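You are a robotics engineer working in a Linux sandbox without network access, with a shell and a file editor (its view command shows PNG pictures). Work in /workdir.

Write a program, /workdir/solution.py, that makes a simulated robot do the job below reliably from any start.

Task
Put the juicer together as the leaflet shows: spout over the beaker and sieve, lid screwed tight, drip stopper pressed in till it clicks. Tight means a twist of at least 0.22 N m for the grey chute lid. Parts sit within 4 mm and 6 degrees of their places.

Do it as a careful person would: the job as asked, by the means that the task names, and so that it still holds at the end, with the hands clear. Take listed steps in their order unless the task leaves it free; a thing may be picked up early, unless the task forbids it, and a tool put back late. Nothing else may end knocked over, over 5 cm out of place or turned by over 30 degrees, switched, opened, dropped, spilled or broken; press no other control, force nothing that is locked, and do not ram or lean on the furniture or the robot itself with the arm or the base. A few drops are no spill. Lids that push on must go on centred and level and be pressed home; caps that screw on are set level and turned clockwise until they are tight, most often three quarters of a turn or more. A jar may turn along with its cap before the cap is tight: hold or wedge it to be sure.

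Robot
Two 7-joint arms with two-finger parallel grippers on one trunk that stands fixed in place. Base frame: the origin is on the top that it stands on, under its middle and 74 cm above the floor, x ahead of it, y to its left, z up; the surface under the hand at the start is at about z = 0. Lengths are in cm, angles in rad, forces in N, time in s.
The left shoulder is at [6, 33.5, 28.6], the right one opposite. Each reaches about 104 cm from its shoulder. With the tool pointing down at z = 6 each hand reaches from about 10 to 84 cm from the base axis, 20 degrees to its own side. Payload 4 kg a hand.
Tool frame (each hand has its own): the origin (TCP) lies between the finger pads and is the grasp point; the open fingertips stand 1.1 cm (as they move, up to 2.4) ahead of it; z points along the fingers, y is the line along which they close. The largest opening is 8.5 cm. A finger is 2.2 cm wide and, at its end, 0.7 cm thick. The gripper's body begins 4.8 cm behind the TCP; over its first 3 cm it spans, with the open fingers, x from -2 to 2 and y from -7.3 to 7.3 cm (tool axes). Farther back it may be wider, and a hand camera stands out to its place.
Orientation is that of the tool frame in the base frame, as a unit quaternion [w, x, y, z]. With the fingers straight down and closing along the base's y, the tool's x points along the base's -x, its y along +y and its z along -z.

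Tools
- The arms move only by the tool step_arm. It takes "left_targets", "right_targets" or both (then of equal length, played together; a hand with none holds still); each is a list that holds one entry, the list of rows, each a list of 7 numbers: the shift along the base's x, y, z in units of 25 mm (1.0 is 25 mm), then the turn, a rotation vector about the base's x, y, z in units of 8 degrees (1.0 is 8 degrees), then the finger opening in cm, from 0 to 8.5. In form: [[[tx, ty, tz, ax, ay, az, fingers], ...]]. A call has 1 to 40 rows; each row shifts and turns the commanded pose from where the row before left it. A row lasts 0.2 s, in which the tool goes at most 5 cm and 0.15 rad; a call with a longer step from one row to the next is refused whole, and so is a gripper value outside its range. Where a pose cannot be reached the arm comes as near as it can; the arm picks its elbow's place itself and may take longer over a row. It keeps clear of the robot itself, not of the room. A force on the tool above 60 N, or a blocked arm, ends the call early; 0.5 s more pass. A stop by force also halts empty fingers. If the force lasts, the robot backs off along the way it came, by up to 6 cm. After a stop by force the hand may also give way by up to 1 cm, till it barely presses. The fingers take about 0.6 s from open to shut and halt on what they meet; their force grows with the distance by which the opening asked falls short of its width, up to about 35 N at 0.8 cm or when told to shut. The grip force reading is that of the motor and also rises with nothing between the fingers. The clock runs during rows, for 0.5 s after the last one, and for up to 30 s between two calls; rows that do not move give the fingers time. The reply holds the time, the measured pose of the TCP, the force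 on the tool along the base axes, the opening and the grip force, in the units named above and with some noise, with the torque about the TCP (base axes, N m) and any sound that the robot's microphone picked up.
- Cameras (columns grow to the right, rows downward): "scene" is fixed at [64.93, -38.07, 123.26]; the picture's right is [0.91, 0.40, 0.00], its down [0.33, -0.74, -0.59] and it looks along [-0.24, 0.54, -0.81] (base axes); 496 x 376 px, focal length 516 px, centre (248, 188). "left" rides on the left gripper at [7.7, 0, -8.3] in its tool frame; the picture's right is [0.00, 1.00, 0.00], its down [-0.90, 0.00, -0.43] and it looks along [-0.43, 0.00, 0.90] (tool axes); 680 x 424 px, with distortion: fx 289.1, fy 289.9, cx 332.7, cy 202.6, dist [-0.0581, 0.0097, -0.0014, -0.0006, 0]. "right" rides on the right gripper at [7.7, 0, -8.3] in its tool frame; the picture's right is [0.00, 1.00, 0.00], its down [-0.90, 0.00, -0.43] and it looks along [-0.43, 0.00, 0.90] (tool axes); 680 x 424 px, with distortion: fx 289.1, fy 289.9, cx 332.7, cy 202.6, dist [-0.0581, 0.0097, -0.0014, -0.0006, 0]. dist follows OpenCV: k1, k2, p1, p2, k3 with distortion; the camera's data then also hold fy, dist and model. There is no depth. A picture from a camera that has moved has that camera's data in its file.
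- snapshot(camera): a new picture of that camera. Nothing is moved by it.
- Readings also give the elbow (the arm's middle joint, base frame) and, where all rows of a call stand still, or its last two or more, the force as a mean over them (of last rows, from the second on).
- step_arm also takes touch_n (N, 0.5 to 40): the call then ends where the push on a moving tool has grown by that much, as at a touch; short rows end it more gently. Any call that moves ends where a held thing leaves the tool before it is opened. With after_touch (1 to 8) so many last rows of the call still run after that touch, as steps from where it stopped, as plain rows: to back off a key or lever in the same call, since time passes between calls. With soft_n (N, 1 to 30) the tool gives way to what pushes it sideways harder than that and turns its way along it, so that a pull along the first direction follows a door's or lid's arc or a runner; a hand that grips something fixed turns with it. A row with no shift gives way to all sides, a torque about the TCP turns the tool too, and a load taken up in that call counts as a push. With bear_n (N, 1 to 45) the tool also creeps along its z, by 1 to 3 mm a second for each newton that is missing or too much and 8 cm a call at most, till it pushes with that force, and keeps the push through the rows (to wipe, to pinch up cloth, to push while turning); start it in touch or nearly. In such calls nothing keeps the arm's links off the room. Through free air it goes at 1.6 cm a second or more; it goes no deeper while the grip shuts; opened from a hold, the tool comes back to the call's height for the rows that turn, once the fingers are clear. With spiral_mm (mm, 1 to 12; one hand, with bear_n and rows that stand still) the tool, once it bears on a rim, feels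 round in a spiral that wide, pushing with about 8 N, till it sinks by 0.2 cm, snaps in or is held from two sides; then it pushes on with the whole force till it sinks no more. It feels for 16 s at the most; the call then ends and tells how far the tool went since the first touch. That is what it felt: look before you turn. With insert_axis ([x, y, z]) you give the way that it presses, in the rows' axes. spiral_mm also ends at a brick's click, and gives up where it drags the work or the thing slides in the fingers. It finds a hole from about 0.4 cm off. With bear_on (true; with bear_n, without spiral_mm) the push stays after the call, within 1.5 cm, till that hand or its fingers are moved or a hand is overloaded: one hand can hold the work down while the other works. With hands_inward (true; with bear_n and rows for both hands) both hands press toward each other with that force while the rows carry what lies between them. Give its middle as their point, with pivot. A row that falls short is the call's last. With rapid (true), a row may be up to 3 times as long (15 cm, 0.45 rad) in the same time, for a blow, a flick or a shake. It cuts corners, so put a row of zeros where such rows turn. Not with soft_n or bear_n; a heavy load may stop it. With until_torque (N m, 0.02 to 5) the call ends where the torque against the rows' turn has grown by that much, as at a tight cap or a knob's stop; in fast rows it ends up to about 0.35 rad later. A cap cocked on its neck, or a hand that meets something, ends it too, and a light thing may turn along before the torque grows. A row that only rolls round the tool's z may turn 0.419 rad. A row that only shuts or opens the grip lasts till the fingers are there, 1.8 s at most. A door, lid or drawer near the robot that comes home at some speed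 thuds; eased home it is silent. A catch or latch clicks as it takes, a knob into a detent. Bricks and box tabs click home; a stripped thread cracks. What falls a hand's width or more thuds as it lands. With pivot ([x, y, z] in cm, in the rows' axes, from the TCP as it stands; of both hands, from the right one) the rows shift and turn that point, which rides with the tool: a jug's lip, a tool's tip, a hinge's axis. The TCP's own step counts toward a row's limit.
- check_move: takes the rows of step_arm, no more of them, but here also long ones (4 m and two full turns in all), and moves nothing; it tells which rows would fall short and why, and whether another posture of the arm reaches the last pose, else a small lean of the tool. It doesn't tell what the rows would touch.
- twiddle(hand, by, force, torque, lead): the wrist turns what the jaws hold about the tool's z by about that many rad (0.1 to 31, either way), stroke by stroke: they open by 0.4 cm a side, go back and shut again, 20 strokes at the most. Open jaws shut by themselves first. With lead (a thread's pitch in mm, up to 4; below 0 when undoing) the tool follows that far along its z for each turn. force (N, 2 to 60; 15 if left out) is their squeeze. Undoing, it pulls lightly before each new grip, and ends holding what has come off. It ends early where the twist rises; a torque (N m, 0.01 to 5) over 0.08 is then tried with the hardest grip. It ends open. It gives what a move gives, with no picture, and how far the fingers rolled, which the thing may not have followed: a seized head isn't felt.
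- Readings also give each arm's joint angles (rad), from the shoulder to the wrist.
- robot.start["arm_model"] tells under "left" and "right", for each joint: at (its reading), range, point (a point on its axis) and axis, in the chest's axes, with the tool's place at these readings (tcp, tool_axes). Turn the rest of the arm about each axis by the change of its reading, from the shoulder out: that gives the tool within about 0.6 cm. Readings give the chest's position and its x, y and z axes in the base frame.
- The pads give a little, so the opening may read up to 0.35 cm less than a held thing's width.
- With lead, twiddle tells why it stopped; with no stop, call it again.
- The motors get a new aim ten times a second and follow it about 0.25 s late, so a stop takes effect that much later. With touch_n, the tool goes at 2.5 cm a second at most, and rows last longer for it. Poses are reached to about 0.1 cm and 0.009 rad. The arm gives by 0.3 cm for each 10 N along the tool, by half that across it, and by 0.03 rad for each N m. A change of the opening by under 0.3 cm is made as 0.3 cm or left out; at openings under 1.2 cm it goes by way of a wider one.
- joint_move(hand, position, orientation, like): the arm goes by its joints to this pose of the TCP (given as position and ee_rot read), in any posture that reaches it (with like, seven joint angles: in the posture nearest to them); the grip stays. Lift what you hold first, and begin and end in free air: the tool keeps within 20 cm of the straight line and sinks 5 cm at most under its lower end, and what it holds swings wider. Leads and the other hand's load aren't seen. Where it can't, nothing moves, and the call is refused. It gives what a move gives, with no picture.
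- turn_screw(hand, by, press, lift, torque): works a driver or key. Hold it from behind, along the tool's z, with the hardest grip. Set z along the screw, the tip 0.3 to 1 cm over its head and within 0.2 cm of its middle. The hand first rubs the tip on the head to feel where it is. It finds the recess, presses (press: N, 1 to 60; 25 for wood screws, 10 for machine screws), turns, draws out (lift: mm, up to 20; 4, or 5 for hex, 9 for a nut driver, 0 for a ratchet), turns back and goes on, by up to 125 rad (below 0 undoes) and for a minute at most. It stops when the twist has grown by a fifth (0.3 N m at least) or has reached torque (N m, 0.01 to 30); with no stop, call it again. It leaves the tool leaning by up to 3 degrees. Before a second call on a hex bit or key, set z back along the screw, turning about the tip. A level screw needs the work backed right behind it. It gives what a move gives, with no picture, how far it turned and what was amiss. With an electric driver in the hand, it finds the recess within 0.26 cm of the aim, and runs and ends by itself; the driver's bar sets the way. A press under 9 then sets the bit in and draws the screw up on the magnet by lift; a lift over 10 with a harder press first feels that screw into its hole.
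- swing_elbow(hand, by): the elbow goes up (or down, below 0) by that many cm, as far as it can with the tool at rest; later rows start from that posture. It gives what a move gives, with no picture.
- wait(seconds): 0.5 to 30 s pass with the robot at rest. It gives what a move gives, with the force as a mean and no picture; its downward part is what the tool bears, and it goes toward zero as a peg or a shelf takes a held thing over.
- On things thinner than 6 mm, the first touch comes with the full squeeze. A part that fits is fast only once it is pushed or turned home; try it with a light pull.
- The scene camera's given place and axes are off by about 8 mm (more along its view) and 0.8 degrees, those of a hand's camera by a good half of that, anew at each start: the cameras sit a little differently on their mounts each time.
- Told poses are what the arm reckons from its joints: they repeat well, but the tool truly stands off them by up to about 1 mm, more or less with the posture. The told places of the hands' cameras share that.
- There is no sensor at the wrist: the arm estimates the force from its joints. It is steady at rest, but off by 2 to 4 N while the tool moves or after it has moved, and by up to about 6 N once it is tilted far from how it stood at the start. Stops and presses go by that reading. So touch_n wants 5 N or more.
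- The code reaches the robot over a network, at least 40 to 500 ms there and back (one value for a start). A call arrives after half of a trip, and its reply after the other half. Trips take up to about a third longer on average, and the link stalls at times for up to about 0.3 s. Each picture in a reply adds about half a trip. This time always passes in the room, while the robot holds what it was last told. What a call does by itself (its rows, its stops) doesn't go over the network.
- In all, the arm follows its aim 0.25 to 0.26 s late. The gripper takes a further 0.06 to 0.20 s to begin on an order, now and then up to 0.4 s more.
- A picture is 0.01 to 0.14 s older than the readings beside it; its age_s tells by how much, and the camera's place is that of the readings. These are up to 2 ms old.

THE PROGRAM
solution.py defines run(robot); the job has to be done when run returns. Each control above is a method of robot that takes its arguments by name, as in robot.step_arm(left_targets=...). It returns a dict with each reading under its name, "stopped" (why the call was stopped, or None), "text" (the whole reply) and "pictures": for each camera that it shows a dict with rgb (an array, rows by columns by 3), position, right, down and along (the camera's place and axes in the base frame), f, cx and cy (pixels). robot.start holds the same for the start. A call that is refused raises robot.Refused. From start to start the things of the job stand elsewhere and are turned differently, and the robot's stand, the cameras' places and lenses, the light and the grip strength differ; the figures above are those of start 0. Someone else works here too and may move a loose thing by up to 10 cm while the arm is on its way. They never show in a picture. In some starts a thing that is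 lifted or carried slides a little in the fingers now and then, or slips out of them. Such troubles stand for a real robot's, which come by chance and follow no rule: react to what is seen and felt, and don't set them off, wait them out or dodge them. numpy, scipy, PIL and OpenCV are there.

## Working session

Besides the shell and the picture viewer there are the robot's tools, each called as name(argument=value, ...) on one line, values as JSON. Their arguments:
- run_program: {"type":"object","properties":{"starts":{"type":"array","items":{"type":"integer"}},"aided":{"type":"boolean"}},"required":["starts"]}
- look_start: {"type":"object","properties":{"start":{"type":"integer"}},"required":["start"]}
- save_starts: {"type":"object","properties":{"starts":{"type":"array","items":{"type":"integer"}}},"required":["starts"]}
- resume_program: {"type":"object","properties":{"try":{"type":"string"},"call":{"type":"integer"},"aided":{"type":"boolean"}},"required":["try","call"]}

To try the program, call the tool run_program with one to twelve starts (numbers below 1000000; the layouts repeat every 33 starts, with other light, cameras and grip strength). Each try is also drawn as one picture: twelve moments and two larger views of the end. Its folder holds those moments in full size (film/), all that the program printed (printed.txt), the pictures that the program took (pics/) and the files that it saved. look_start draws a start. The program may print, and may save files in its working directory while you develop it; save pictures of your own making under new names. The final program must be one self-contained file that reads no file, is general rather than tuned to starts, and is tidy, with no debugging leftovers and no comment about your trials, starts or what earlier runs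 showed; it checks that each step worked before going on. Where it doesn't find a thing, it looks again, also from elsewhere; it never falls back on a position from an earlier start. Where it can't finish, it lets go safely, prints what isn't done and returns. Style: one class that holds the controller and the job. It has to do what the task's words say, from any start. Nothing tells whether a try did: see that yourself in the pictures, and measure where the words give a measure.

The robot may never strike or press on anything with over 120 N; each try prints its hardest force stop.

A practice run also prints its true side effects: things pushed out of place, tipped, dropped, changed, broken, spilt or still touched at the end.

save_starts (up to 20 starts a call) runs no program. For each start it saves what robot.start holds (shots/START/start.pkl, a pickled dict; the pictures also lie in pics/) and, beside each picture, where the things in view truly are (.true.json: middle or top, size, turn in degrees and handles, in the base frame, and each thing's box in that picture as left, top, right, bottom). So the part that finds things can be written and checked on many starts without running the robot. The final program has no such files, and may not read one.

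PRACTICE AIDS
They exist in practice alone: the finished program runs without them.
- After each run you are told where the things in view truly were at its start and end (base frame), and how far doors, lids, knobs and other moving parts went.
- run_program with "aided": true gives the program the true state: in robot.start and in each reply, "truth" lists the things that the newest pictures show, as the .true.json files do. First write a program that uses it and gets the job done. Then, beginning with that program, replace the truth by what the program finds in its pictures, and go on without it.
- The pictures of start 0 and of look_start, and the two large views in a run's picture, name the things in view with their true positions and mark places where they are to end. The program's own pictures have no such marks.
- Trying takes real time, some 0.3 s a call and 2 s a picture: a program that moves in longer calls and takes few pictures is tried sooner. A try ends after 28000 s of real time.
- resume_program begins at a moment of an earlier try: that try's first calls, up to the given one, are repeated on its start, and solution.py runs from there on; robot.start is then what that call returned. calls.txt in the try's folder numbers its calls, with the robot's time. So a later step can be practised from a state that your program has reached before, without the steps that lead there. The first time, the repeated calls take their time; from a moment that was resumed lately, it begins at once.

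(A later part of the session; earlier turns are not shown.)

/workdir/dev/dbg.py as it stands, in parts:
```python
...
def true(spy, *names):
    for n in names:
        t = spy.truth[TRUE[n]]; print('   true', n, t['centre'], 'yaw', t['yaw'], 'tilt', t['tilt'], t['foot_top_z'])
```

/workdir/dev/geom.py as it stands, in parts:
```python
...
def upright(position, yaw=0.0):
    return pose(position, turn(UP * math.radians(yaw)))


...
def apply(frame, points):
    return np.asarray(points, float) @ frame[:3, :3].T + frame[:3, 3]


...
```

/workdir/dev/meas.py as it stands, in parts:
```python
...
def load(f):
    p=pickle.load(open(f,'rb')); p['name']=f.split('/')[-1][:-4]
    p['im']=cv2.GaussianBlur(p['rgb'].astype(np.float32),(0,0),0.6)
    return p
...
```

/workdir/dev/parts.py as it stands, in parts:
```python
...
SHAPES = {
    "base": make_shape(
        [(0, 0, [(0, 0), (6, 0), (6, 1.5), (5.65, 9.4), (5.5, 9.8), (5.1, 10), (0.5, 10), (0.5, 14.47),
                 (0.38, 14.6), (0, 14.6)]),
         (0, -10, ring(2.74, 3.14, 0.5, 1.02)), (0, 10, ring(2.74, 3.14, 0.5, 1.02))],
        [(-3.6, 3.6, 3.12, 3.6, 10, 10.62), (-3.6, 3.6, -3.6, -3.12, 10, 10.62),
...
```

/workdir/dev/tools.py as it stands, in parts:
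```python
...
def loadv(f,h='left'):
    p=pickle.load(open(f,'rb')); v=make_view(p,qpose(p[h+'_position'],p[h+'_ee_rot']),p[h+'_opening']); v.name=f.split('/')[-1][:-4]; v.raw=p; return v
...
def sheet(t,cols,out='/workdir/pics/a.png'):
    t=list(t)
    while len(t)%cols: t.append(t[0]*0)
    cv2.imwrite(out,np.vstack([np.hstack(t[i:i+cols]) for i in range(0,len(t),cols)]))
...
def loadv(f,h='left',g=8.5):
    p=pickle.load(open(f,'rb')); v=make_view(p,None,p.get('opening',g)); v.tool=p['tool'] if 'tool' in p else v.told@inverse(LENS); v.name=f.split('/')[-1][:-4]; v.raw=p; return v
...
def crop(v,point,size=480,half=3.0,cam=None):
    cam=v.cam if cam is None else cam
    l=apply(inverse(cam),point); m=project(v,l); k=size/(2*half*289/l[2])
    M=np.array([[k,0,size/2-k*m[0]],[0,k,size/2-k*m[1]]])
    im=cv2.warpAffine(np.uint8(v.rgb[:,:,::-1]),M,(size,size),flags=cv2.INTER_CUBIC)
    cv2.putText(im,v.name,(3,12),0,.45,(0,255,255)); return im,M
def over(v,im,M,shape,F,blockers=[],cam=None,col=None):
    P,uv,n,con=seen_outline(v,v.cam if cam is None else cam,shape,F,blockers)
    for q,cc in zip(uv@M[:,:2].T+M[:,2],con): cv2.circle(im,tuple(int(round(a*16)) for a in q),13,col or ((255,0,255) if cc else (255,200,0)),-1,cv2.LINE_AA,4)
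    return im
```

```bash
cd /workdir && cat dev/job1.py
```

```text
# ---------------------------------------------------------------- the robot

DOWN = np.diag([-1.0, 1.0, -1.0])
SHOULDER = np.array([6.0, 33.5, 28.6])
WRIST = 31.0
LENS, SIGHT = np.array([7.7, 0.0, -8.3]), np.array([-0.43, 0.0, 0.903])
SLIDES = np.array([(x, 0, z, 0, pitch, 0) for x in np.arange(-8, 9) * 0.14 for z in np.arange(-8, 9) * 0.14
                   for pitch in np.arange(-5, 6) * 0.05])


def tool_axes(yaw, lean=0.0):
    return turn(UP * math.radians(yaw)) @ turn([0, math.radians(lean), 0]) @ DOWN


def heading(tool):
    """The wrist's roll in degrees, counted from the end of its range."""
    out = apply(tool, (0, 0, -WRIST)) - SHOULDER
    return (math.degrees(math.atan2(out[1], out[0])) - yaw_of(tool[:3, :3] @ DOWN) + 25) % 360 - 25


def viewpoint(target, distance, yaw, lean):
    """The tool pose from which its camera looks at the target."""
    axes = tool_axes(yaw, lean)
    return pose(np.asarray(target) - axes @ (LENS + distance * SIGHT), axes)


def box_gaps(points, boxes):
    """Each point's distance from the nearest box, below 0 inside."""
    beyond = np.maximum(boxes[..., 0] - points[:, None], points[:, None] - boxes[..., 1])
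    return (np.linalg.norm(np.maximum(beyond, 0), axis=2) + np.minimum(beyond.max(2), 0)).min(1)


class Setback(Exception):
    """A step went wrong and has to be begun again."""


class Job:
    def __init__(self, robot):
        self.robot = robot
        self.reading = robot.start
        self.jaws = {"left": 8.5, "right": 8.5}
        self.mount = np.zeros(6)
        self.where = {}
        self.held = self.grip = self.first_grip = None
        self.clicked = False

    def tool(self, hand="left"):
        w, x, y, z = self.reading[hand + "_ee_rot"]
        return pose(self.reading[hand + "_position"], Rotation.from_quat([x, y, z, w]).as_matrix())

    def follow(self, path, hand="left", speed=4.0, jaws=None, rest=0, **options):
        if jaws is not None:
            self.jaws[hand] = jaws
        rows, last = [], self.tool(hand)
        for frame in path:
            shift, spin = frame[:3, 3] - last[:3, 3], rotvec(frame[:3, :3] @ last[:3, :3].T)
            count = max(1, math.ceil(np.linalg.norm(shift) / speed), math.ceil(np.linalg.norm(spin) / 0.145))
            rows += [np.r_[shift / 2.5, np.degrees(spin) / 8] / count] * count
            last = frame
        rows = [[*map(float, row), float(self.jaws[hand])] for row in rows + [np.zeros(6)] * rest]
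        for first in range(0, len(rows), 40):
            self.reading = self.robot.step_arm(**{hand + "_targets": [rows[first:first + 40]]}, **options)
            stopped = self.reading["stopped"]
            self.clicked |= "snap" in self.reading["text"] or "click" in self.reading["text"]
            if self.held:
                self.where[self.held] = self.tool() @ self.grip
                if "left the tool" in (stopped or "") or self.reading["left_opening"] < 0.5 * LEAFLET[self.held].width:
                    self.lose("slipped out of the fingers")
            if stopped and not options:
                raise Setback("the arm was stopped on its way")
            if stopped:
                return

    def lose(self, why):
        self.last_seen = self.where.pop(self.held)[:3, 3]
        self.held = None
        raise Setback(why)

    def shift(self, by, hand="left", **options):
        self.follow([shifted(self.tool(hand), by)], hand, **options)

    def set_jaws(self, opening):
        self.follow([], jaws=opening, rest=1)

    def points(self, name):
        return apply(self.where[name], SHAPES[name].edges[::2, 0])

    def travel(self, goal, jaws=None):
        start = self.tool()
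        ends = np.array([start[:3, 3], goal[:3, 3]]) - SHOULDER
        radius, bearing = np.hypot(ends[:, 0], ends[:, 1]), np.arctan2(ends[:, 1], ends[:, 0])
        yaws = [yaw_of(frame[:3, :3] @ DOWN) for frame in (start, goal)]
        roll = math.degrees(self.reading["left_joint angles"][6]) + 155
        rough = math.degrees(bearing[1] - bearing[0]) - heading(goal) + roll
        swing = rough + wrapped(yaws[1] - yaws[0] - rough)
        leans = [rotvec(tool_axes(yaw).T @ frame[:3, :3]) for yaw, frame in zip(yaws, (start, goal))]
        count = max(1, math.ceil(np.linalg.norm(ends[1] - ends[0]) / 6), math.ceil(abs(swing) / 16))
        hand = make_shape(boxes=gripper_boxes(self.jaws["left"]), step=3.0).edges[:, 0]
        if self.held:
            hand = np.vstack([hand, apply(self.grip, SHAPES[self.held].edges[::8, 0])])
        others = np.vstack([self.points(n)[::3] for n in self.where if n != self.held] + [np.zeros((1, 3))])
        path, floors = [], []
        for s in np.linspace(0, 1, count + 1):
            r, b = np.interp(s, (0, 1), radius), np.interp(s, (0, 1), bearing)
            frame = pose(SHOULDER + (r * math.cos(b), r * math.sin(b), np.interp(s, (0, 1), ends[:, 2])),
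                         tool_axes(yaws[0] + s * swing) @ turn(leans[0] + s * (leans[1] - leans[0])))
            body = apply(frame, hand)
            near = np.linalg.norm(body[:, None, :2] - others[None, :, :2], axis=2) < 4.5
            lack = np.where(near, others[None, :, 2] + 2.0 - body[:, None, 2], -np.inf).max()
            path.append(frame)
            floors.append(frame[2, 3] + max(0.0, lack))
        floors = np.array(floors)
        heights = np.minimum(np.maximum.accumulate(floors), np.maximum.accumulate(floors[::-1])[::-1])
        heights = np.maximum(heights, np.maximum(np.r_[heights[1:], 0], np.r_[0, heights[:-1]]))
        for frame, height in zip(path, heights):
            frame[2, 3] = height
        self.follow(path + [goal], jaws=jaws)
        if np.linalg.norm((self.tool() - goal)[:3, 3]) > 1.5:
            raise Setback("the arm fell short")

    def look(self, hand="left"):
        return make_view(self.robot.snapshot(camera=hand)["pictures"][hand], self.tool(hand),
                         min(8.5, self.reading[hand + "_opening"]))

    def camera(self, view):
        return nudged(view.told, self.mount)

    def blockers(self, *but):
        return [(SHAPES[n], f) for n, f in self.where.items() if n not in but]

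    def calibrate(self):
        base, views = self.where["base"], []
        middle = apply(base, (0, 0, 10))
        for distance, yaw, lean in ((25, -260, -5), (22, -180, -35), (32, -180, -5), (24, -110, -5), (24, -40, 30)):
            self.travel(viewpoint(middle, distance, yaw, lean))
            views.append(self.look())
        others = self.blockers("base")
        x, shares = fit(lambda x: [(v, nudged(v.told, x[:6]), SHAPES["base"], nudged(base, np.r_[x[6:9], 0, 0, x[9]]), others)
                                   for v in views], [0.4] * 3 + [0.01] * 3 + [1, 1, 1, 0.05], (8, 6, 4, 2.5, 1.5, 1, 0.7, 0.7))
        self.mount, self.where["base"] = x[:6], nudged(base, np.r_[x[6:9], 0, 0, x[9]])
        print("mount", x[:6].round(4), "base", self.where["base"][:3, 3].round(3), yaw_of(self.where["base"]), shares.round(2))

    def refine(self, views, name, frame, sigma, spreads=(4, 2.5, 1.5, 1.0, 0.7)):
        """The part's pose near this one that fits the views best, and how much of its outline each shows."""
        others, middle = self.blockers(name), pose(SHAPES[name].middle * UP)
        place = lambda x: nudged(frame @ middle, x) @ inverse(middle)
        x, shares = fit(lambda x: [(v, self.camera(v), SHAPES[name], place(x), others) for v in views], sigma, spreads)
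        print("   fit", name, x[:3].round(3), np.degrees(x[3:]).round(2), shares.round(2), "->", place(x)[:3, 3].round(2))
        return place(x), shares

    def cost(self, tool, opening, others):
        out = apply(tool, (0, 0, -WRIST)) - SHOULDER
        reach = np.linalg.norm(out)
        total = ((heading(tool) - 160) / 110) ** 6 + ((heading(tool) - 170) / 150) ** 2
        total += math.exp(min(20, (25.8 - reach) * 2)) + math.exp(min(20, reach - 68))
        total += math.exp(min(20, 13 - np.linalg.norm((apply(tool, (8, 0, -9)) - SHOULDER)[:2])))
        boxes = np.reshape(gripper_boxes(opening) + [(4.5, 10.5, -2.5, 2.5, -12, -6)], (-1, 3, 2))
        boxes[:, 2, 0] = -40
        back = inverse(tool)
        for points in others:
            local = apply(back, points)
            local = local[(np.abs(local[:, :2]) < 13).all(1) & (local[:, 2] < 5)]
            if len(local):
                total += 10 * math.exp(-box_gaps(local, boxes).min() / 0.3)
        return total

    def goal(self, name):
        step = LEAFLET[name]
        return self.where[step.host] @ pose(step.seat)

    def gap(self, name):
        return min(8.5, LEAFLET[name].width + 1.6)

    def grips(self, name):
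        step = LEAFLET[name]
        for lean in step.leans:
            for side in (0, 180) if step.wall else (0,):
                for around in range(0, 360, 90) if step.spins == 1 else (0,):
                    pads = pose((0, step.wall, step.tip + 1.1), tool_axes(side, lean))
                    yield upright((0, 0, 0), around) @ pads @ pose((0, 0, 1.1 - fingertip(step.width))), lean

    def best_spin(self, name, frame, grip, opening, others):
        options = [frame @ upright((0, 0, 0), a) for a in np.arange(LEAFLET[name].spins) * 360 / LEAFLET[name].spins]
        costs = [self.cost(f @ grip, opening, others) for f in options]
        return min(costs), options[int(np.argmin(costs))]

    def plan(self, name):
        others = [self.points(n) for n in self.where if n != name]
        plans = []
        for grip, lean in self.grips(name):
            take, start = self.best_spin(name, self.where[name], grip, self.gap(name), others)
            put, end = self.best_spin(name, self.goal(name), grip, LEAFLET[name].width + 0.8, others)
            plans.append((take + put + (lean / 20) ** 2 + lean / 100, start, end, grip, lean, take, put))
        cost, start, end, grip, lean, take, put = min(plans, key=lambda p: p[0])
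        print(name, "plan", round(take, 2), round(put, 2), "lean", lean, "yaws", round(yaw_of((start @ grip)[:3, :3] @ DOWN)), round(yaw_of((end @ grip)[:3, :3] @ DOWN)))
        return start, inverse(self.goal(name)) @ end, grip

    def confirm(self, name, views):
        """Makes sure that the part still stands where it was seen."""
        frame, shares = self.refine(views, name, self.where[name], [1, 1, 0.05, 1e-4, 1e-4, 0.1 if LEAFLET[name].spins < 3 else 1e-4])
        if shares.min() < 0.5:
            self.last_seen = self.where.pop(name)[:3, 3]
            raise Setback("is no longer where it was")
        self.where[name] = frame

    def fetch(self, name):
        step = LEAFLET[name]
        if name not in self.where:
            self.find(name)
        self.where[name], spin, grip = self.plan(name)
        self.travel(shifted(self.where[name] @ grip, UP * 11), jaws=self.gap(name))
        views = [self.look()]
        self.confirm(name, views)
        top = SHAPES[name].edges[:, 0, 2].max()
        self.follow([shifted(self.where[name] @ grip, UP * (top - step.tip + 1))], speed=2.5)
        views.append(self.look())
        self.confirm(name, views)
        taking = self.where[name] @ grip
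        self.follow([shifted(taking, UP * (top - step.tip + 0.7)), taking], speed=0.5, touch_n=8)
        if (self.tool() - taking)[2, 3] > 0.4:
            raise Setback("something is in the way of the fingers")
        self.set_jaws(3.3 if name == "seal" else 0)
        if abs(self.reading["left_opening"] - step.width + 0.1) > 0.4:
            self.last_seen = self.where.pop(name)[:3, 3]
            raise Setback("the fingers missed it")
        self.held, self.first_grip = name, inverse(self.tool()) @ self.where[name]
        self.first_grip[1, 3] = inverse(grip)[1, 3]
        self.sense_grip()
        self.first_grip = self.grip
        self.shift(UP * 3, speed=1)
        return spin

    def sense_grip(self):
        """Looks how the held part lies in the fingers now."""
        view, name = self.look(), self.held
        shape, camera, others = SHAPES[name], self.camera(view), self.blockers(name)
        pads = pose((0, 0, fingertip(LEAFLET[name].width) - 0.8))
        curve = np.array([0, 0, 0, 0, 0, 1 / self.first_grip[1, 3] if LEAFLET[name].wall else 0])
        grip = lambda x: nudged(pads, x + x[0] * curve) @ inverse(pads) @ self.first_grip
        scene = lambda x: [(view, camera, shape, view.tool @ grip(x), others)]
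        x, (share,) = fit(scene, (0.1, 0.08, 0.04, 0.005, 0.007, 0.01))
        rough = SLIDES[np.argmax(match(view, camera, shape, view.tool @ np.array([grip(x) for x in SLIDES])))]
        loose = (0.5, 0.1, 0.5, 0.02, 0.1, 0.02)
        slid, (better,) = max((fit(scene, loose, start=start) for start in (x, rough)), key=lambda result: result[1])
        print("   grip", name, x[:3].round(2), np.degrees(x[3:]).round(1), share.round(2), "| loose", slid[:3].round(2), np.degrees(slid[3:]).round(1), better.round(2), "SLID" * bool(better > share + 0.08))
        self.grip = grip(x)
        if better > share + 0.08:
            self.grip = self.first_grip = grip(slid)
        self.where[name] = view.tool @ self.grip
        return view

    def short(self, name):
        return (self.where[name] - self.goal(name))[2, 3]

    def insert(self, name, spin):
        step = LEAFLET[name]
        hover = lambda seat: shifted(seat, UP * (step.entry + 0.6)) @ inverse(self.grip)
        self.travel(hover(self.goal(name) @ spin))
        for _ in range(6):
            view = self.sense_grip()
            host, (share,) = self.refine([view], step.host, self.where[step.host], [0.1, 0.1, 0.01, 0.001, 0.001, 0.01 if step.host == "bowl" else 0.001], (2.5, 1.5, 1, 0.7))
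            seat = (host if share > 0.45 else self.where[step.host]) @ pose(step.seat) @ spin
            error = inverse(self.tool()) @ hover(seat)
            print("   off", error[:3, 3].round(2), np.degrees(rotvec(error)).round(1))
            if np.linalg.norm(error[:3, 3]) > 0.35 or np.linalg.norm(rotvec(error)) > 0.03:
                self.follow([hover(seat)], speed=1)
                continue
            if name == "seal":
                self.follow([hover(seat), shifted(seat, 1.6 * UP) @ inverse(self.grip)], speed=0.4, touch_n=7)
                self.set_jaws(0)
            self.follow([hover(seat)] * (name != "seal") + [shifted(seat, -0.4 * UP) @ inverse(self.grip)], speed=0.3, touch_n=7)
            print("   short", self.short(name).round(2))
            if self.short(name) > step.play:
                self.follow([], rest=2, bear_n=25 if name == "seal" else 10, spiral_mm=3, insert_axis=[0, 0, -1])
                print("   short", self.short(name).round(2))
            self.sense_grip()
            if self.short(name) <= step.play or name == "seal":
                return
            self.follow([hover(seat)], speed=1.5)
        raise Setback("does not go in")

    def release(self):
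        name, self.held = self.held, None
        self.set_jaws(max(1.4, self.reading["left_opening"] + 0.8))

    def press(self, name, opening):
        """Presses a push fit home with the fingertips."""
        top = apply(self.goal(name), (0, 0, SHAPES[name].edges[:, 0, 2].max()))
        home = pose(top, self.tool()[:3, :3]) @ pose((0, 0, -fingertip(opening)))
        self.shift(UP * 4, speed=1.5)
        self.follow([shifted(home, UP * 2)], jaws=opening, rest=4)
        self.follow([shifted(home, -UP * 0.3)], speed=0.3, touch_n=6)
        self.clicked = False
        for force in (25, 35, 45):
            self.follow([], rest=6, bear_n=force)
            print("   pressed", (self.tool() - home)[2, 3].round(2))
            if self.clicked if name == "stopper" else (self.tool() - home)[2, 3] < 0.15:
                return
        raise Setback("does not go home")

    def screw_lid(self):
        self.reading = self.robot.twiddle(hand="left", by=12, force=30, torque=0.32, lead=4)
        self.jaws["left"] = self.reading["left_opening"]

    def check(self, name):
        self.shift(UP * 7, speed=2)
        view = self.look()
        sigma = [0.3, 0.3, 0.15, 0.02, 0.02, 0.05 if LEAFLET[name].spins < 3 else 1e-4]
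        self.where[name], (share,) = self.refine([view], name, shifted(self.where[name], -UP * self.short(name)), sigma)
        error = inverse(self.goal(name)) @ self.where[name]
        print("   RESULT", name, error[:3, 3].round(2), round(tilt_of(error), 1), round(yaw_of(error), 1), share.round(2))
        self.where[name] = self.goal(name) @ upright(error[:3, 3] * (0.5, 0.5, 0), yaw_of(error))

    def put_on(self, name):
        self.insert(name, self.fetch(name))
        self.release()
        if name == "stopper":
            self.press(name, 0)
        elif name == "seal" and self.short(name) > 0.2:
            self.press(name, 2.3)
        elif name == "lid":
            self.screw_lid()
        self.check(name)

    def assemble(self, name):
        for _ in range(4):
            try:
                self.put_on(name)
                return True
            except Setback as why:
                print("SETBACK", name, why)
                if self.held:
                    return False
                self.follow([], jaws=self.gap(name), rest=1)
                self.shift(UP * 8)
        return False

    def survey(self):
        views = []
        for y in (65, 35, 5):
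            self.travel(viewpoint((27, y, 0), 44, 180, 16))
            views.append(self.look())
        return views
```

```bash
cd /workdir && cat dev/dbg.py dev/e6.py dev/tools.py dev/mk.sh dev/log.sh
```

```text
import pickle, time
np.set_printoptions(precision=3, suppress=True, linewidth=200)
TRUE = dict(beaker='orange beaker', cup='black pulp cup', sieve='white sieve', bowl='grey juicing bowl', seal='red seal', wiper='green wiper ring', basket='strainer basket', auger='brown auger', hopper='cream hopper', pusher='black pusher', gate='yellow pulp gate', lid='grey chute lid', stopper='orange drip stopper', base='juicer base')
class Spy:
    def __init__(s, r): s.r = r; s.start = r.start; s.Refused = r.Refused; s.n = 0; s.last = r.start; s.job = None; s.aim = None; s.truth = {t['name']: t for t in r.start.get('truth') or []}
    def __getattr__(s, k):
        def call(**kw):
            s.n += 1
            o = getattr(s.r, k)(**kw)
            for t in o.get('truth') or []: s.truth[t['name']] = t
            if k == 'snapshot':
                cam = kw['camera']; p = dict(o['pictures'][cam]); j = s.job
                if cam != 'scene':
                    p['tool'] = j.tool(cam); p['opening'] = min(8.5, s.last[cam + '_opening'])
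                p['truth'] = o.get('truth'); p['camera'] = cam
                p['state'] = {a: b for a, b in vars(j).items() if a not in ('robot', 'reading', 'views', 'spy', 'reseed')}
                p['rgb'] = cv2.imencode('.png', p['rgb'])[1]
                pickle.dump(p, open('v%03d.pkl' % s.n, 'wb'))
                print('  [%d] snap %s' % (s.n, cam))
            elif 'time' in o:
                s.last = o; h = 'right' if 'right_targets' in kw or kw.get('hand') == 'right' else 'left'
                R = Rotation.from_quat(np.roll(o[h + '_ee_rot'], -1)).as_matrix() @ DOWN
                T = pose(o['left_position'], Rotation.from_quat(np.roll(o['left_ee_rot'], -1)).as_matrix())
                if s.aim is None or o['stopped'] or k != 'step_arm' or 'bear_n' in kw: s.aim = T
                else:
                    for r in kw.get('left_targets', [[]])[0]: s.aim = pose(s.aim[:3, 3] + 2.5 * np.array(r[:3]), turn(np.radians(8 * np.array(r[3:6]))) @ s.aim[:3, :3])
                lag = 'lag %s' % (T - s.aim)[:3, 3].round(2)
                extra = [l for l in o['text'].split('\n') if not l.startswith(('time', 'left', 'right_', 'right joints', 'chest', 'stopped in'))]
                print('  [%d] %.0fs %s%s %s' % (s.n, o['time'], h[0], '' if k == 'step_arm' else k, {a: b for a, b in kw.items() if 'targets' not in a and a != 'hand'} or ''), o[h + '_position'], 'yaw %.1f tilt %.1f' % (yaw_of(R), tilt_of(R)), 'F', o[h + '_ft_force'], 'Mz', o[h + '_moment'][2], 'g', o[h + '_opening'], o[h + '_finger_force'], 'j4 %.2f j7 %.2f' % (o[h + '_joint angles'][3], o[h + '_joint angles'][6]), lag, (o['stopped'] or '')[:150], extra or '')
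            else:
                print('  [%d] %s %s' % (s.n, k, o['text']))
            return o
        return call
def true_pose(t, n):
    F = upright((t['centre'][0], t['centre'][1], t['foot_top_z'][0]), t['yaw'] - 90)
    return F @ pose((0, -0.1, 0)) if n == 'bowl' else F
def restore(job, path):
    vars(job).update(pickle.load(open(path, 'rb'))['state'])
def true(spy, *names):
    for n in names:
        t = spy.truth[TRUE[n]]; print('   true', n, t['centre'], 'yaw', t['yaw'], 'tilt', t['tilt'], t['foot_top_z'])
def run(robot):
    spy = Spy(robot)
    class Aided(Job):
        def find(self, n):
            self.travel(viewpoint(self.last_seen * (1, 1, 0), 36, 180, 16)); self.look()
            t = spy.truth[TRUE[n]]; print('   FOUND', t)
            if t['tilt'] > 5: raise SystemExit
            self.where[n] = true_pose(t, n)
    job = Aided(spy); spy.job = job
    todo = list(LEAFLET)
    if RESUME:
        restore(job, '/workdir/runs/' + RESUME[0]); todo = todo[todo.index(RESUME[1]):]; exec(RESUME[2])
    else: begin(job, spy)
    try:
        for n in todo:
            ok = job.assemble(n)
            true(spy, n)
            if not ok: break
    except SystemExit: pass
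def begin(job, spy):
    for n in SHAPES: job.where[n] = true_pose(spy.truth[TRUE[n]], n)
    job.follow([pose((35, -25, 35), DOWN)], 'right')
    job.survey()
    job.calibrate()
    for n in LEAFLET: job.where[n][2, 3] += job.where['base'][2, 3] - 0.9
import pickle, glob, sys
for f in ('geom','vis'): exec(open(f'/workdir/dev/{f}.py').read())
def qpose(p,q): return pose(p,Rotation.from_quat([q[1],q[2],q[3],q[0]]).as_matrix())
def loadv(f,h='left'):
    p=pickle.load(open(f,'rb')); v=make_view(p,qpose(p[h+'_position'],p[h+'_ee_rot']),p[h+'_opening']); v.name=f.split('/')[-1][:-4]; v.raw=p; return v
def tile(v,camera,items,size=480,blockers=[],label=''):
    U=[];C=[]
    for sh,F in items:
        P,uv,n,con=seen_outline(v,camera,sh,F,blockers); U.append(uv); C.append(con)
    uv=np.concatenate(U); con=np.concatenate(C)
    if len(uv)<3: return cv2.resize(np.uint8(v.rgb[:,:,::-1]),(size,size))
    m=(uv.min(0)+uv.max(0))/2; k=size/((uv.max(0)-uv.min(0)).max()*1.1+6)
    M=np.array([[k,0,size/2-k*m[0]],[0,k,size/2-k*m[1]]])
    im=cv2.warpAffine(np.uint8(v.rgb[:,:,::-1]),M,(size,size),flags=cv2.INTER_CUBIC)
    for q,cc in zip(uv@M[:,:2].T+M[:,2],con): cv2.circle(im,tuple(int(round(a*16)) for a in q),13,(255,0,255) if cc else (255,200,0),-1,cv2.LINE_AA,4)
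    cv2.putText(im,'%s %s %.1fpx/cm'%(getattr(v,'name',''),label,abs(k)*289/np.linalg.norm(camera[:3,3]-apply(items[0][1],items[0][0].middle))),(3,12),0,.45,(0,255,255)); return im
def sheet(t,cols,out='/workdir/pics/a.png'):
    t=list(t)
    while len(t)%cols: t.append(t[0]*0)
    cv2.imwrite(out,np.vstack([np.hstack(t[i:i+cols]) for i in range(0,len(t),cols)]))
np.set_printoptions(precision=3,suppress=True,linewidth=170)
a_=math.radians(25.5)
LENS=pose((7.644,-.061,-8.3),np.array([[0,1,0],[-math.cos(a_),0,-math.sin(a_)],[-math.sin(a_),0,math.cos(a_)]]).T)
def loadv(f,h='left',g=8.5):
    p=pickle.load(open(f,'rb')); v=make_view(p,None,p.get('opening',g)); v.tool=p['tool'] if 'tool' in p else v.told@inverse(LENS); v.name=f.split('/')[-1][:-4]; v.raw=p; return v
exec(open('/workdir/dev/parts.py').read())
def loadv(f,g=8.5):
    p=pickle.load(open(f,'rb'))
    if p['rgb'].ndim<3: p['rgb']=cv2.imdecode(p['rgb'],1)
    v=make_view(p,None,p.get('opening',g)); v.tool=p['tool'] if 'tool' in p else v.told@inverse(LENS); v.name=f.split('/')[-1][:-4]; v.raw=p
    v.state=p.get('state'); v.cam=nudged(v.told,v.state['mount']) if v.state else v.told
    return v
def crop(v,point,size=480,half=3.0,cam=None):
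    cam=v.cam if cam is None else cam
    l=apply(inverse(cam),point); m=project(v,l); k=size/(2*half*289/l[2])
    M=np.array([[k,0,size/2-k*m[0]],[0,k,size/2-k*m[1]]])
    im=cv2.warpAffine(np.uint8(v.rgb[:,:,::-1]),M,(size,size),flags=cv2.INTER_CUBIC)
    cv2.putText(im,v.name,(3,12),0,.45,(0,255,255)); return im,M
def over(v,im,M,shape,F,blockers=[],cam=None,col=None):
    P,uv,n,con=seen_outline(v,v.cam if cam is None else cam,shape,F,blockers)
    for q,cc in zip(uv@M[:,:2].T+M[:,2],con): cv2.circle(im,tuple(int(round(a*16)) for a in q),13,col or ((255,0,255) if cc else (255,200,0)),-1,cv2.LINE_AA,4)
    return im
#!/bin/bash
# mk.sh driver [resume tuple]
cd /workdir; cat dev/geom.py dev/vis.py dev/search.py dev/parts.py dev/job1.py dev/dbg.py dev/$1.py > solution.py; echo "RESUME = ${2:-None}" >> solution.py; python3 -c "exec(open('solution.py').read())"
#!/bin/bash
grep -v "\] snap " /workdir/runs/$1/printed.txt | sed 's/stopped in row \([0-9]*\) (left hand): the force on the tool changed by as much as was asked[^[]*/TOUCH /; s/ lag \[[^]]*\]//; s/stopped in row 2 (left hand): //; s/; the commanded pose is now the measured one//; s/, .insert_axis.: \[0, 0, -1\]//' | cut -c1-${2:-300}
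```

```bash
cd /workdir && dev/log.sh 014_start0 260; cat runs/014_start0/calls.txt | tail -30; ls runs/014_start0 runs/005_start21; cat shots/0/pics/000_scene.true.json | python3 -c "
import json,sys
for t in json.load(sys.stdin): print(t)" | cut -c1-400
```

```text
wiper plan 0.0 5.67 lean 0 yaws -120 -180
  [1] 196s l  [36.95, 68.24, 19.4] yaw -120.0 tilt 0.1 F [-1.0, -0.9, 0.6] Mz 0.09 g 2.2 0.0 j4 1.60 j7 -0.27  
   fit wiper [-0.005  0.01   0.051] [-0. -0. -0.] [0.77] -> [33.01 70.5   1.  ]
  [3] 197s l  [36.99, 68.14, 10.46] yaw -120.1 tilt 0.1 F [-1.4, -1.5, 0.2] Mz 0.09 g 2.2 0.1 j4 1.72 j7 -0.30  
   fit wiper [0.003 0.013 0.041] [-0. -0. -0.] [0.77 0.76] -> [33.02 70.49  1.04]
  [5] 199s l {'touch_n': 8} [37.04, 68.25, 8.52] yaw -120.1 tilt 0.3 F [-2.0, -0.3, 0.2] Mz 0.04 g 2.2 0.1 j4 1.73 j7 -0.30  
  [6] 200s l  [37.04, 68.26, 8.52] yaw -120.1 tilt 0.3 F [-2.0, -0.2, 0.2] Mz 0.04 g 0.53 32.4 j4 1.73 j7 -0.30  
   grip wiper [ 0.01 -0.    0.  ] [0.4 0.  1.7] 0.73 | loose [0.03 0.01 0.02] [0.6 0.  1.8] 0.74 
  [8] 202s l  [37.05, 68.25, 11.52] yaw -120.1 tilt 0.3 F [-1.6, -1.0, -3.1] Mz -0.13 g 0.53 32.5 j4 1.70 j7 -0.29  
  [9] 206s l  [23.5, 30.39, 25.05] yaw -178.2 tilt 1.0 F [-0.8, -1.1, 0.2] Mz 0.1 g 0.53 32.3 j4 2.25 j7 0.13  
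   grip wiper [ 0.    0.01 -0.  ] [0.  0.1 0.5] 0.73 | loose [ 0.02  0.01 -0.01] [0.  0.1 0.5] 0.73 
   fit bowl [0.147 0.083 0.002] [ 0.   0.  -0.3] [0.57] -> [23.63 35.05 10.95]
   off [ 0.19 -0.14 -0.  ] [0.1 0.1 0. ]
  [11] 212s l {'touch_n': 7} [23.77, 30.55, 19.7] yaw -178.1 tilt 0.5 F [-0.9, -0.9, 0.4] Mz 0.0 g 0.53 32.3 j4 2.39 j7 0.06 TOUCH 
   short 0.13
   grip wiper [ 0.   -0.02  0.03] [-0.  -0.1  0.3] 0.78 | loose [ 0.02 -0.03  0.05] [ 0.  -0.2  0.3] 0.78 
  [13] 213s l  [23.77, 30.56, 19.7] yaw -178.1 tilt 0.5 F [-0.7, -1.0, -0.6] Mz -0.01 g 1.4 0.2 j4 2.39 j7 0.06  
  [14] 215s l  [23.73, 30.53, 26.76] yaw -178.2 tilt 0.5 F [-0.4, -0.7, -2.3] Mz 0.05 g 1.4 0.1 j4 2.21 j7 0.12  
   fit wiper [-0.002  0.     0.069] [-0.01 -0.36 -0.  ] [0.76] -> [23.68 35.13 12.19]
   RESULT wiper [0.2  0.16 0.07] 0.5 -180.0 0.76
   true wiper [23.7, 35.1, 15.1] yaw 30.0 tilt 0 [12.1, 18.1]
basket plan 0.0 7.3 lean 0 yaws 135 -180
  [16] 218s l  [29.63, -2.26, 20.4] yaw 134.9 tilt 0.4 F [-1.5, -2.0, -0.4] Mz 0.12 g 2.2 0.1 j4 1.71 j7 -0.62  
   fit basket [-0.028 -0.     0.023] [-0. -0. -0.] [0.74] -> [32.52  0.48  0.97]
  [18] 220s l  [29.77, -2.27, 11.49] yaw 135.0 tilt 0.3 F [-1.3, -0.4, -0.4] Mz 0.11 g 2.2 0.0 j4 1.84 j7 -0.72  
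   fit basket [-0.009 -0.002  0.034] [-0. -0. -0.] [0.74 0.68] -> [32.53  0.48  1.  ]
  [20] 222s l {'touch_n': 8} [29.75, -2.31, 9.56] yaw 135.0 tilt 0.3 F [-0.3, -0.7, 0.7] Mz 0.18 g 2.2 0.1 j4 1.86 j7 -0.77  
  [21] 223s l  [29.74, -2.31, 9.55] yaw 135.0 tilt 0.3 F [-0.5, -0.6, 0.7] Mz 0.18 g 0.53 32.6 j4 1.86 j7 -0.77  
   grip basket [-0.01  0.04  0.03] [ 0.3 -0.6 -0. ] 0.75 | loose [-0.02  0.04  0.08] [ 0.6 -0.7 -0.1] 0.79 
  [23] 225s l  [29.72, -2.35, 12.65] yaw 135.0 tilt 0.3 F [-0.3, -1.6, -2.9] Mz 0.3 g 0.53 32.9 j4 1.83 j7 -0.72  
  [24] 229s l  [23.45, 31.12, 27.21] yaw -179.7 tilt 0.9 F [-1.3, -1.2, -0.5] Mz 0.19 g 0.53 32.4 j4 2.20 j7 0.21  
   grip basket [0.   0.03 0.01] [-0.1 -0.   0.3] 0.67 | loose [0.01 0.03 0.01] [-0.1 -0.   0.3] 0.67 
   fit bowl [0.163 0.056 0.001] [ 0.01 -0.   -0.08] [0.59] -> [23.64 35.03 10.95]
   off [ 0.18  0.01 -0.09] [ 0.1 -0.1 -0. ]
  [26] 235s l {'touch_n': 7} [23.67, 31.01, 20.74] yaw -179.7 tilt 0.8 F [-1.4, -0.6, 0.5] Mz 0.16 g 0.53 33.4 j4 2.37 j7 0.13 TOUCH 
   short 0.04
   grip basket [-0.   -0.   -0.04] [ 0.2 -0.1  0.6] 0.73 | loose [-0.    0.01 -0.07] [ 0.2 -0.1  0.8] 0.75 
  [28] 236s l  [23.68, 31.01, 20.73] yaw -179.7 tilt 0.8 F [-1.0, -0.5, -0.1] Mz 0.15 g 1.4 0.1 j4 2.37 j7 0.13  
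  [29] 238s l  [23.61, 31.02, 27.75] yaw -179.9 tilt 1.0 F [-0.5, -1.7, -2.9] Mz 0.1 g 1.4 0.0 j4 2.19 j7 0.19  
   fit basket [ 0.009 -0.009  0.035] [ 0.12 -0.93  0.  ] [0.79] -> [23.63 35.   12.15]
   RESULT basket [0.15 0.03 0.04] 1.0 179.5 0.79
   true basket [23.7, 35.0, 15.6] yaw 135.0 tilt 0 [12.1, 19.1]
auger plan 0.0 0.54 lean 0 yaws 150 -150
  [31] 242s l  [32.52, 10.44, 18.53] yaw 150.3 tilt 0.3 F [-1.2, -0.8, -0.1] Mz 0.1 g 3.18 0.0 j4 1.98 j7 -0.56  
   fit auger [ 0.063  0.007 -0.018] [ 0. -0.  0.] [0.7] -> [32.44 10.53  0.93]
  [33] 243s l  [32.37, 10.6, 10.15] yaw 149.9 tilt 0.2 F [-1.8, 0.4, 0.1] Mz 0.07 g 3.18 0.0 j4 2.11 j7 -0.73  
   fit auger [ 0.049 -0.006 -0.091] [ 0. -0.  0.] [0.7  0.59] -> [32.4  10.55  0.84]
  [35] 245s l {'touch_n': 8} [32.5, 10.56, 7.41] yaw 149.9 tilt 0.2 F [-1.1, -0.1, 0.0] Mz 0.05 g 3.18 0.0 j4 2.14 j7 -0.81  
  [36] 246s l  [32.48, 10.57, 7.4] yaw 149.9 tilt 0.2 F [-0.9, -0.1, -0.1] Mz 0.04 g 1.57 34.7 j4 2.14 j7 -0.81  
   grip auger [ 0.03  0.09 -0.02] [ 0.1  0.3 -0. ] 0.56 | loose [ 0.57  0.13 -0.63] [ -0.5 -10.6  -0.1] 0.76 SLID
  [38] 248s l  [32.45, 10.54, 10.41] yaw 149.9 tilt 0.2 F [-0.8, -1.1, -1.0] Mz 0.04 g 1.57 34.6 j4 2.10 j7 -0.74  
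  [39] 251s l  [22.82, 34.72, 22.02] yaw -149.8 tilt 10.6 F [-2.2, 0.0, 0.7] Mz 0.05 g 1.57 34.4 j4 2.44 j7 -0.18  
   grip auger [ 0.11  0.02 -0.02] [-0.3  0.3 -0.2] 0.59 | loose [ 0.27  0.01 -0.34] [1.1 1.4 0.2] 0.74 SLID
   fit bowl [0.151 0.059 0.004] [-0.   -0.01  0.02] [0.57] -> [23.63 35.03 10.95]
   off [-0.08  0.    0.37] [-0.8 -1.4  0.1]
  [41] 252s l  [22.91, 34.86, 22.03] yaw -149.8 tilt 9.5 F [-2.6, 1.0, 9.4] Mz 0.03 g 1.57 34.8 j4 2.43 j7 -0.16  
   grip auger [-0.02  0.01  0.01] [ 0.1 -0.1  0.1] 0.76 | loose [-0.03  0.01  0.03] [ 0.1 -0.   0. ] 0.77 
   fit bowl [0.13  0.073 0.003] [ 0.   -0.01  0.06] [0.57] -> [23.61 35.04 10.95]
   off [-0.22  0.04  0.34] [-0.3 -0.2  0.1]
  [43] 253s l  [22.92, 34.81, 22.02] yaw -150.3 tilt 9.7 F [-3.2, 3.8, 17.0] Mz -0.02 g 1.57 34.4 j4 2.44 j7 -0.15  
   grip auger [-0.03  0.01  0.01] [ 0.4 -0.2  0.2] 0.76 | loose [-0.03  0.01  0.03] [ 0.7 -0.3  0.1] 0.77 
   fit bowl [0.134 0.057 0.003] [ 0.   -0.01 -0.04] [0.56] -> [23.61 35.03 10.95]
   off [-0.2   0.01  0.33] [-0.4 -0.3 -0.5]
  [45] 254s l  [22.96, 34.81, 22.01] yaw -149.6 tilt 9.5 F [-4.0, 3.5, 25.7] Mz 0.08 g 1.57 35.0 j4 2.44 j7 -0.15  
   grip auger [-0.05  0.01  0.02] [ 0.6 -0.2  0.4] 0.74 | loose [-0.06  0.02  0.06] [ 1.1 -0.3  0.2] 0.77 
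   fit bowl [0.141 0.049 0.003] [ 0.   -0.01  0.05] [0.54] -> [23.62 35.02 10.95]
   off [-0.21 -0.02  0.31] [-0.3 -0.1 -0.1]
  [47] 256s l  [22.97, 34.79, 21.86] yaw -149.6 tilt 10.0 F [-2.3, 4.7, 28.2] Mz 0.16 g 1.61 34.7 j4 2.45 j7 -0.14  
   grip auger [-0.1  -0.02 -0.02] [ 0.6 -0.2  0.4] 0.72 | loose [-0.01 -0.   -0.11] [ 1.4 -1.7  0.2] 0.74 
   fit bowl [0.138 0.06  0.004] [ 0.01 -0.01 -0.04] [0.56] -> [23.62 35.03 10.95]
   off [-0.13 -0.02  0.2 ] [ 0.  -0.6  0.1]
  [49] 257s l {'touch_n': 7} [22.96, 34.81, 21.76] yaw -149.6 tilt 9.7 F [-1.1, -0.3, 0.0] Mz 0.07 g 1.57 35.0 j4 2.44 j7 -0.16 TOUCH 
   short 2.92
  [50] 263s l {'bear_n': 10, 'spiral_mm': 3} [22.75, 34.58, 20.22] yaw -149.6 tilt 9.4 F [0.4, 0.5, 0.6] Mz 0.02 g 1.57 35.0 j4 2.48 j7 -0.18 it sank and bears again, or is held from two sides ['the left tool went since the first touch: [-0.24, -0.21, -1.54]']
   short 1.38
   grip auger [-0.14 -0.01 -0.  ] [ 0.4 -0.2  0.2] 0.66 | loose [-0.11 -0.01 -0.14] [ 1.  -3.7  0.2] 0.78 SLID
  [52] 264s l  [22.45, 34.54, 21.34] yaw -150.2 tilt 11.9 F [-5.5, -3.3, -5.3] Mz 0.06 g 1.57 34.7 j4 2.49 j7 -0.14  
   grip auger [ 0.08  0.03 -0.03] [-0.3  0.  -0.3] 0.71 | loose [ 0.39  0.02 -0.23] [0.  6.7 0. ] 0.76 
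   fit bowl [0.155 0.069 0.003] [ 0.   -0.01  0.03] [0.55] -> [23.63 35.04 10.95]
   off [ 0.39 -0.01 -0.05] [ 0.5  1.  -0. ]
  [54] 265s l  [22.65, 34.57, 21.39] yaw -149.8 tilt 12.4 F [-8.4, -7.2, -4.8] Mz 0.02 g 1.57 35.0 j4 2.48 j7 -0.16  
SETBACK auger does not go in
   true auger [23.3, 34.9, 18.1] yaw 150.0 tilt 8 [14.8, 21.4]
168 229.0 s snapshot
169 235.2 s step_arm
170 235.2 s snapshot
171 236.5 s step_arm
172 237.8 s step_arm
173 237.9 s snapshot
174 241.5 s step_arm
175 241.5 s snapshot
176 243.0 s step_arm
177 243.0 s snapshot
178 244.9 s step_arm
179 246.0 s step_arm
180 246.1 s snapshot
181 247.5 s step_arm
182 251.2 s step_arm
183 251.2 s snapshot
184 252.3 s step_arm
185 252.3 s snapshot
186 253.4 s step_arm
187 253.5 s snapshot
188 254.5 s step_arm
189 254.6 s snapshot
190 255.7 s step_arm
191 255.7 s snapshot
192 257.1 s step_arm
193 263.1 s step_arm
194 263.1 s snapshot
195 264.1 s step_arm
196 264.2 s snapshot
197 265.3 s step_arm
runs/005_start21:
calls.txt
film
film.png
pics
printed.txt
side_auger.pkl
side_auger.png
side_base.pkl
side_base.png
side_basket.pkl
side_basket.png
side_beaker.pkl
side_beaker.png
side_bowl.pkl
side_bowl.png
side_gate.pkl
side_gate.png
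side_hopper.pkl
side_hopper.png
side_lid.pkl
side_lid.png
side_pusher.pkl
side_pusher.png
side_sieve.pkl
side_sieve.png
side_stopper.pkl
side_stopper.png
side_wiper.pkl
side_wiper.png
solution.py
top_auger.pkl
top_auger.png
top_base.pkl
top_base.png
top_baseL.pkl
top_baseL.png
top_baseR.pkl
top_baseR.png
top_basket.pkl
top_basket.png
top_beaker.pkl
top_beaker.png
top_bowl.pkl
top_bowl.png
top_cup.pkl
top_cup.png
top_gate.pkl
top_gate.png
top_hopper.pkl
top_hopper.png
top_lid.pkl
top_lid.png
top_pusher.pkl
top_pusher.png
top_seal.pkl
top_seal.png
top_wiper.pkl
top_wiper.png

runs/014_start0:
calls.txt
film
film.png
pics
printed.txt
solution.py
v002.pkl
v004.pkl
v007.pkl
v010.pkl
v012.pkl
v015.pkl
v017.pkl
v019.pkl
v022.pkl
v025.pkl
v027.pkl
v030.pkl
v032.pkl
v034.pkl
v037.pkl
v040.pkl
v042.pkl
v044.pkl
v046.pkl
v048.pkl
v051.pkl
v053.pkl
time_s
things
```

View /workdir/start0/pics/000_scene.png

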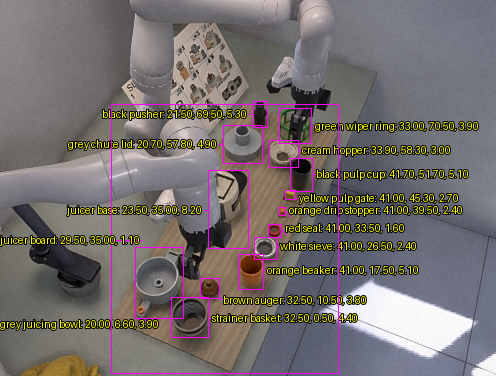

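```bash
cd /workdir && python3 -c "
import json
for t in json.load(open('shots/0/pics/000_scene.true.json'))['things']: print({k:v for k,v in t.items() if k!='box'})" | cut -c1-300
cat > /tmp/a.py <<'E'
exec(open('/workdir/dev/tools.py').read())
T=[]
for n in (32,34,37,40):
    v=loadv('runs/014_start0/v%03d.pkl'%n)
    F=upright((32.5,10.5,0.95)) if n<40 else v.state['where']['auger']
    im,M=crop(v,apply(F,(0,0,2.8)),480,3.8)
    T.append(im.copy())
    T.append(over(v,im,M,SHAPES['auger'],F))
sheet([T[i] for i in (0,2,4,6,1,3,5,7)],4)
E
python3 /tmp/a.py
```

```text
{'name': 'orange beaker', 'centre': [41.0, 17.5, 5.1], 'size': [5.8, 5.8, 8.4], 'yaw': 90.0, 'tilt': 0, 'foot_top_z': [0.9, 9.3]}
{'name': 'black pulp cup', 'centre': [41.7, 51.7, 5.1], 'size': [5.8, 5.8, 8.4], 'yaw': 90.0, 'tilt': 0, 'foot_top_z': [0.9, 9.3]}
{'name': 'white sieve', 'centre': [41.0, 26.5, 2.4], 'size': [5.9, 5.9, 2.9], 'yaw': 90.0, 'tilt': 0, 'foot_top_z': [0.9, 3.8]}
{'name': 'grey juicing bowl', 'centre': [20.0, 6.6, 3.9], 'size': [19.8, 10.8, 6.0], 'yaw': 90.0, 'tilt': 0, 'foot_top_z': [0.9, 6.9]}
{'name': 'red seal', 'centre': [41.0, 33.5, 1.6], 'size': [3.6, 3.6, 1.3], 'yaw': 90.0, 'tilt': 0, 'foot_top_z': [0.9, 2.2]}
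{'name': 'green wiper ring', 'centre': [33.0, 70.5, 3.9], 'size': [9.8, 9.8, 6.0], 'yaw': 90.0, 'tilt': 0, 'foot_top_z': [0.9, 6.9]}
{'name': 'strainer basket', 'centre': [32.5, 0.5, 4.4], 'size': [8.5, 8.5, 7.0], 'yaw': 90.0, 'tilt': 0, 'foot_top_z': [0.9, 7.9]}
{'name': 'brown auger', 'centre': [32.5, 10.5, 3.8], 'size': [4.7, 4.7, 5.8], 'yaw': 90.0, 'tilt': 0, 'foot_top_z': [0.9, 6.7]}
{'name': 'cream hopper', 'centre': [33.9, 58.3, 3.0], 'size': [8.6, 8.6, 4.2], 'yaw': 90.0, 'tilt': 0, 'foot_top_z': [0.9, 5.1]}
{'name': 'black pusher', 'centre': [21.5, 69.5, 5.3], 'size': [4.5, 4.5, 8.8], 'yaw': 90.0, 'tilt': 0, 'foot_top_z': [0.9, 9.7]}
{'name': 'yellow pulp gate', 'centre': [41.0, 45.3, 2.7], 'size': [1.2, 2.6, 3.6], 'yaw': 90.0, 'tilt': 0, 'foot_top_z': [0.9, 4.5]}
{'name': 'grey chute lid', 'centre': [20.7, 57.8, 4.9], 'size': [11.7, 11.7, 8.0], 'yaw': 90.0, 'tilt': 0, 'foot_top_z': [0.9, 8.9]}
{'name': 'orange drip stopper', 'centre': [41.0, 39.5, 2.4], 'size': [1.7, 1.7, 2.4], 'yaw': 90.0, 'tilt': 0, 'foot_top_z': [1.2, 3.6]}
{'name': 'juicer base', 'centre': [23.5, 35.0, 8.2], 'size': [27.6, 12.0, 14.6], 'yaw': 90.0, 'tilt': 0, 'foot_top_z': [0.9, 15.5]}
{'name': 'juicer board', 'centre': [29.5, 35.0, 1.1], 'size': [82.0, 33.0, 2.1], 'yaw': 90.0, 'tilt': 0, 'foot_top_z': [0.0, 2.1]}
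```

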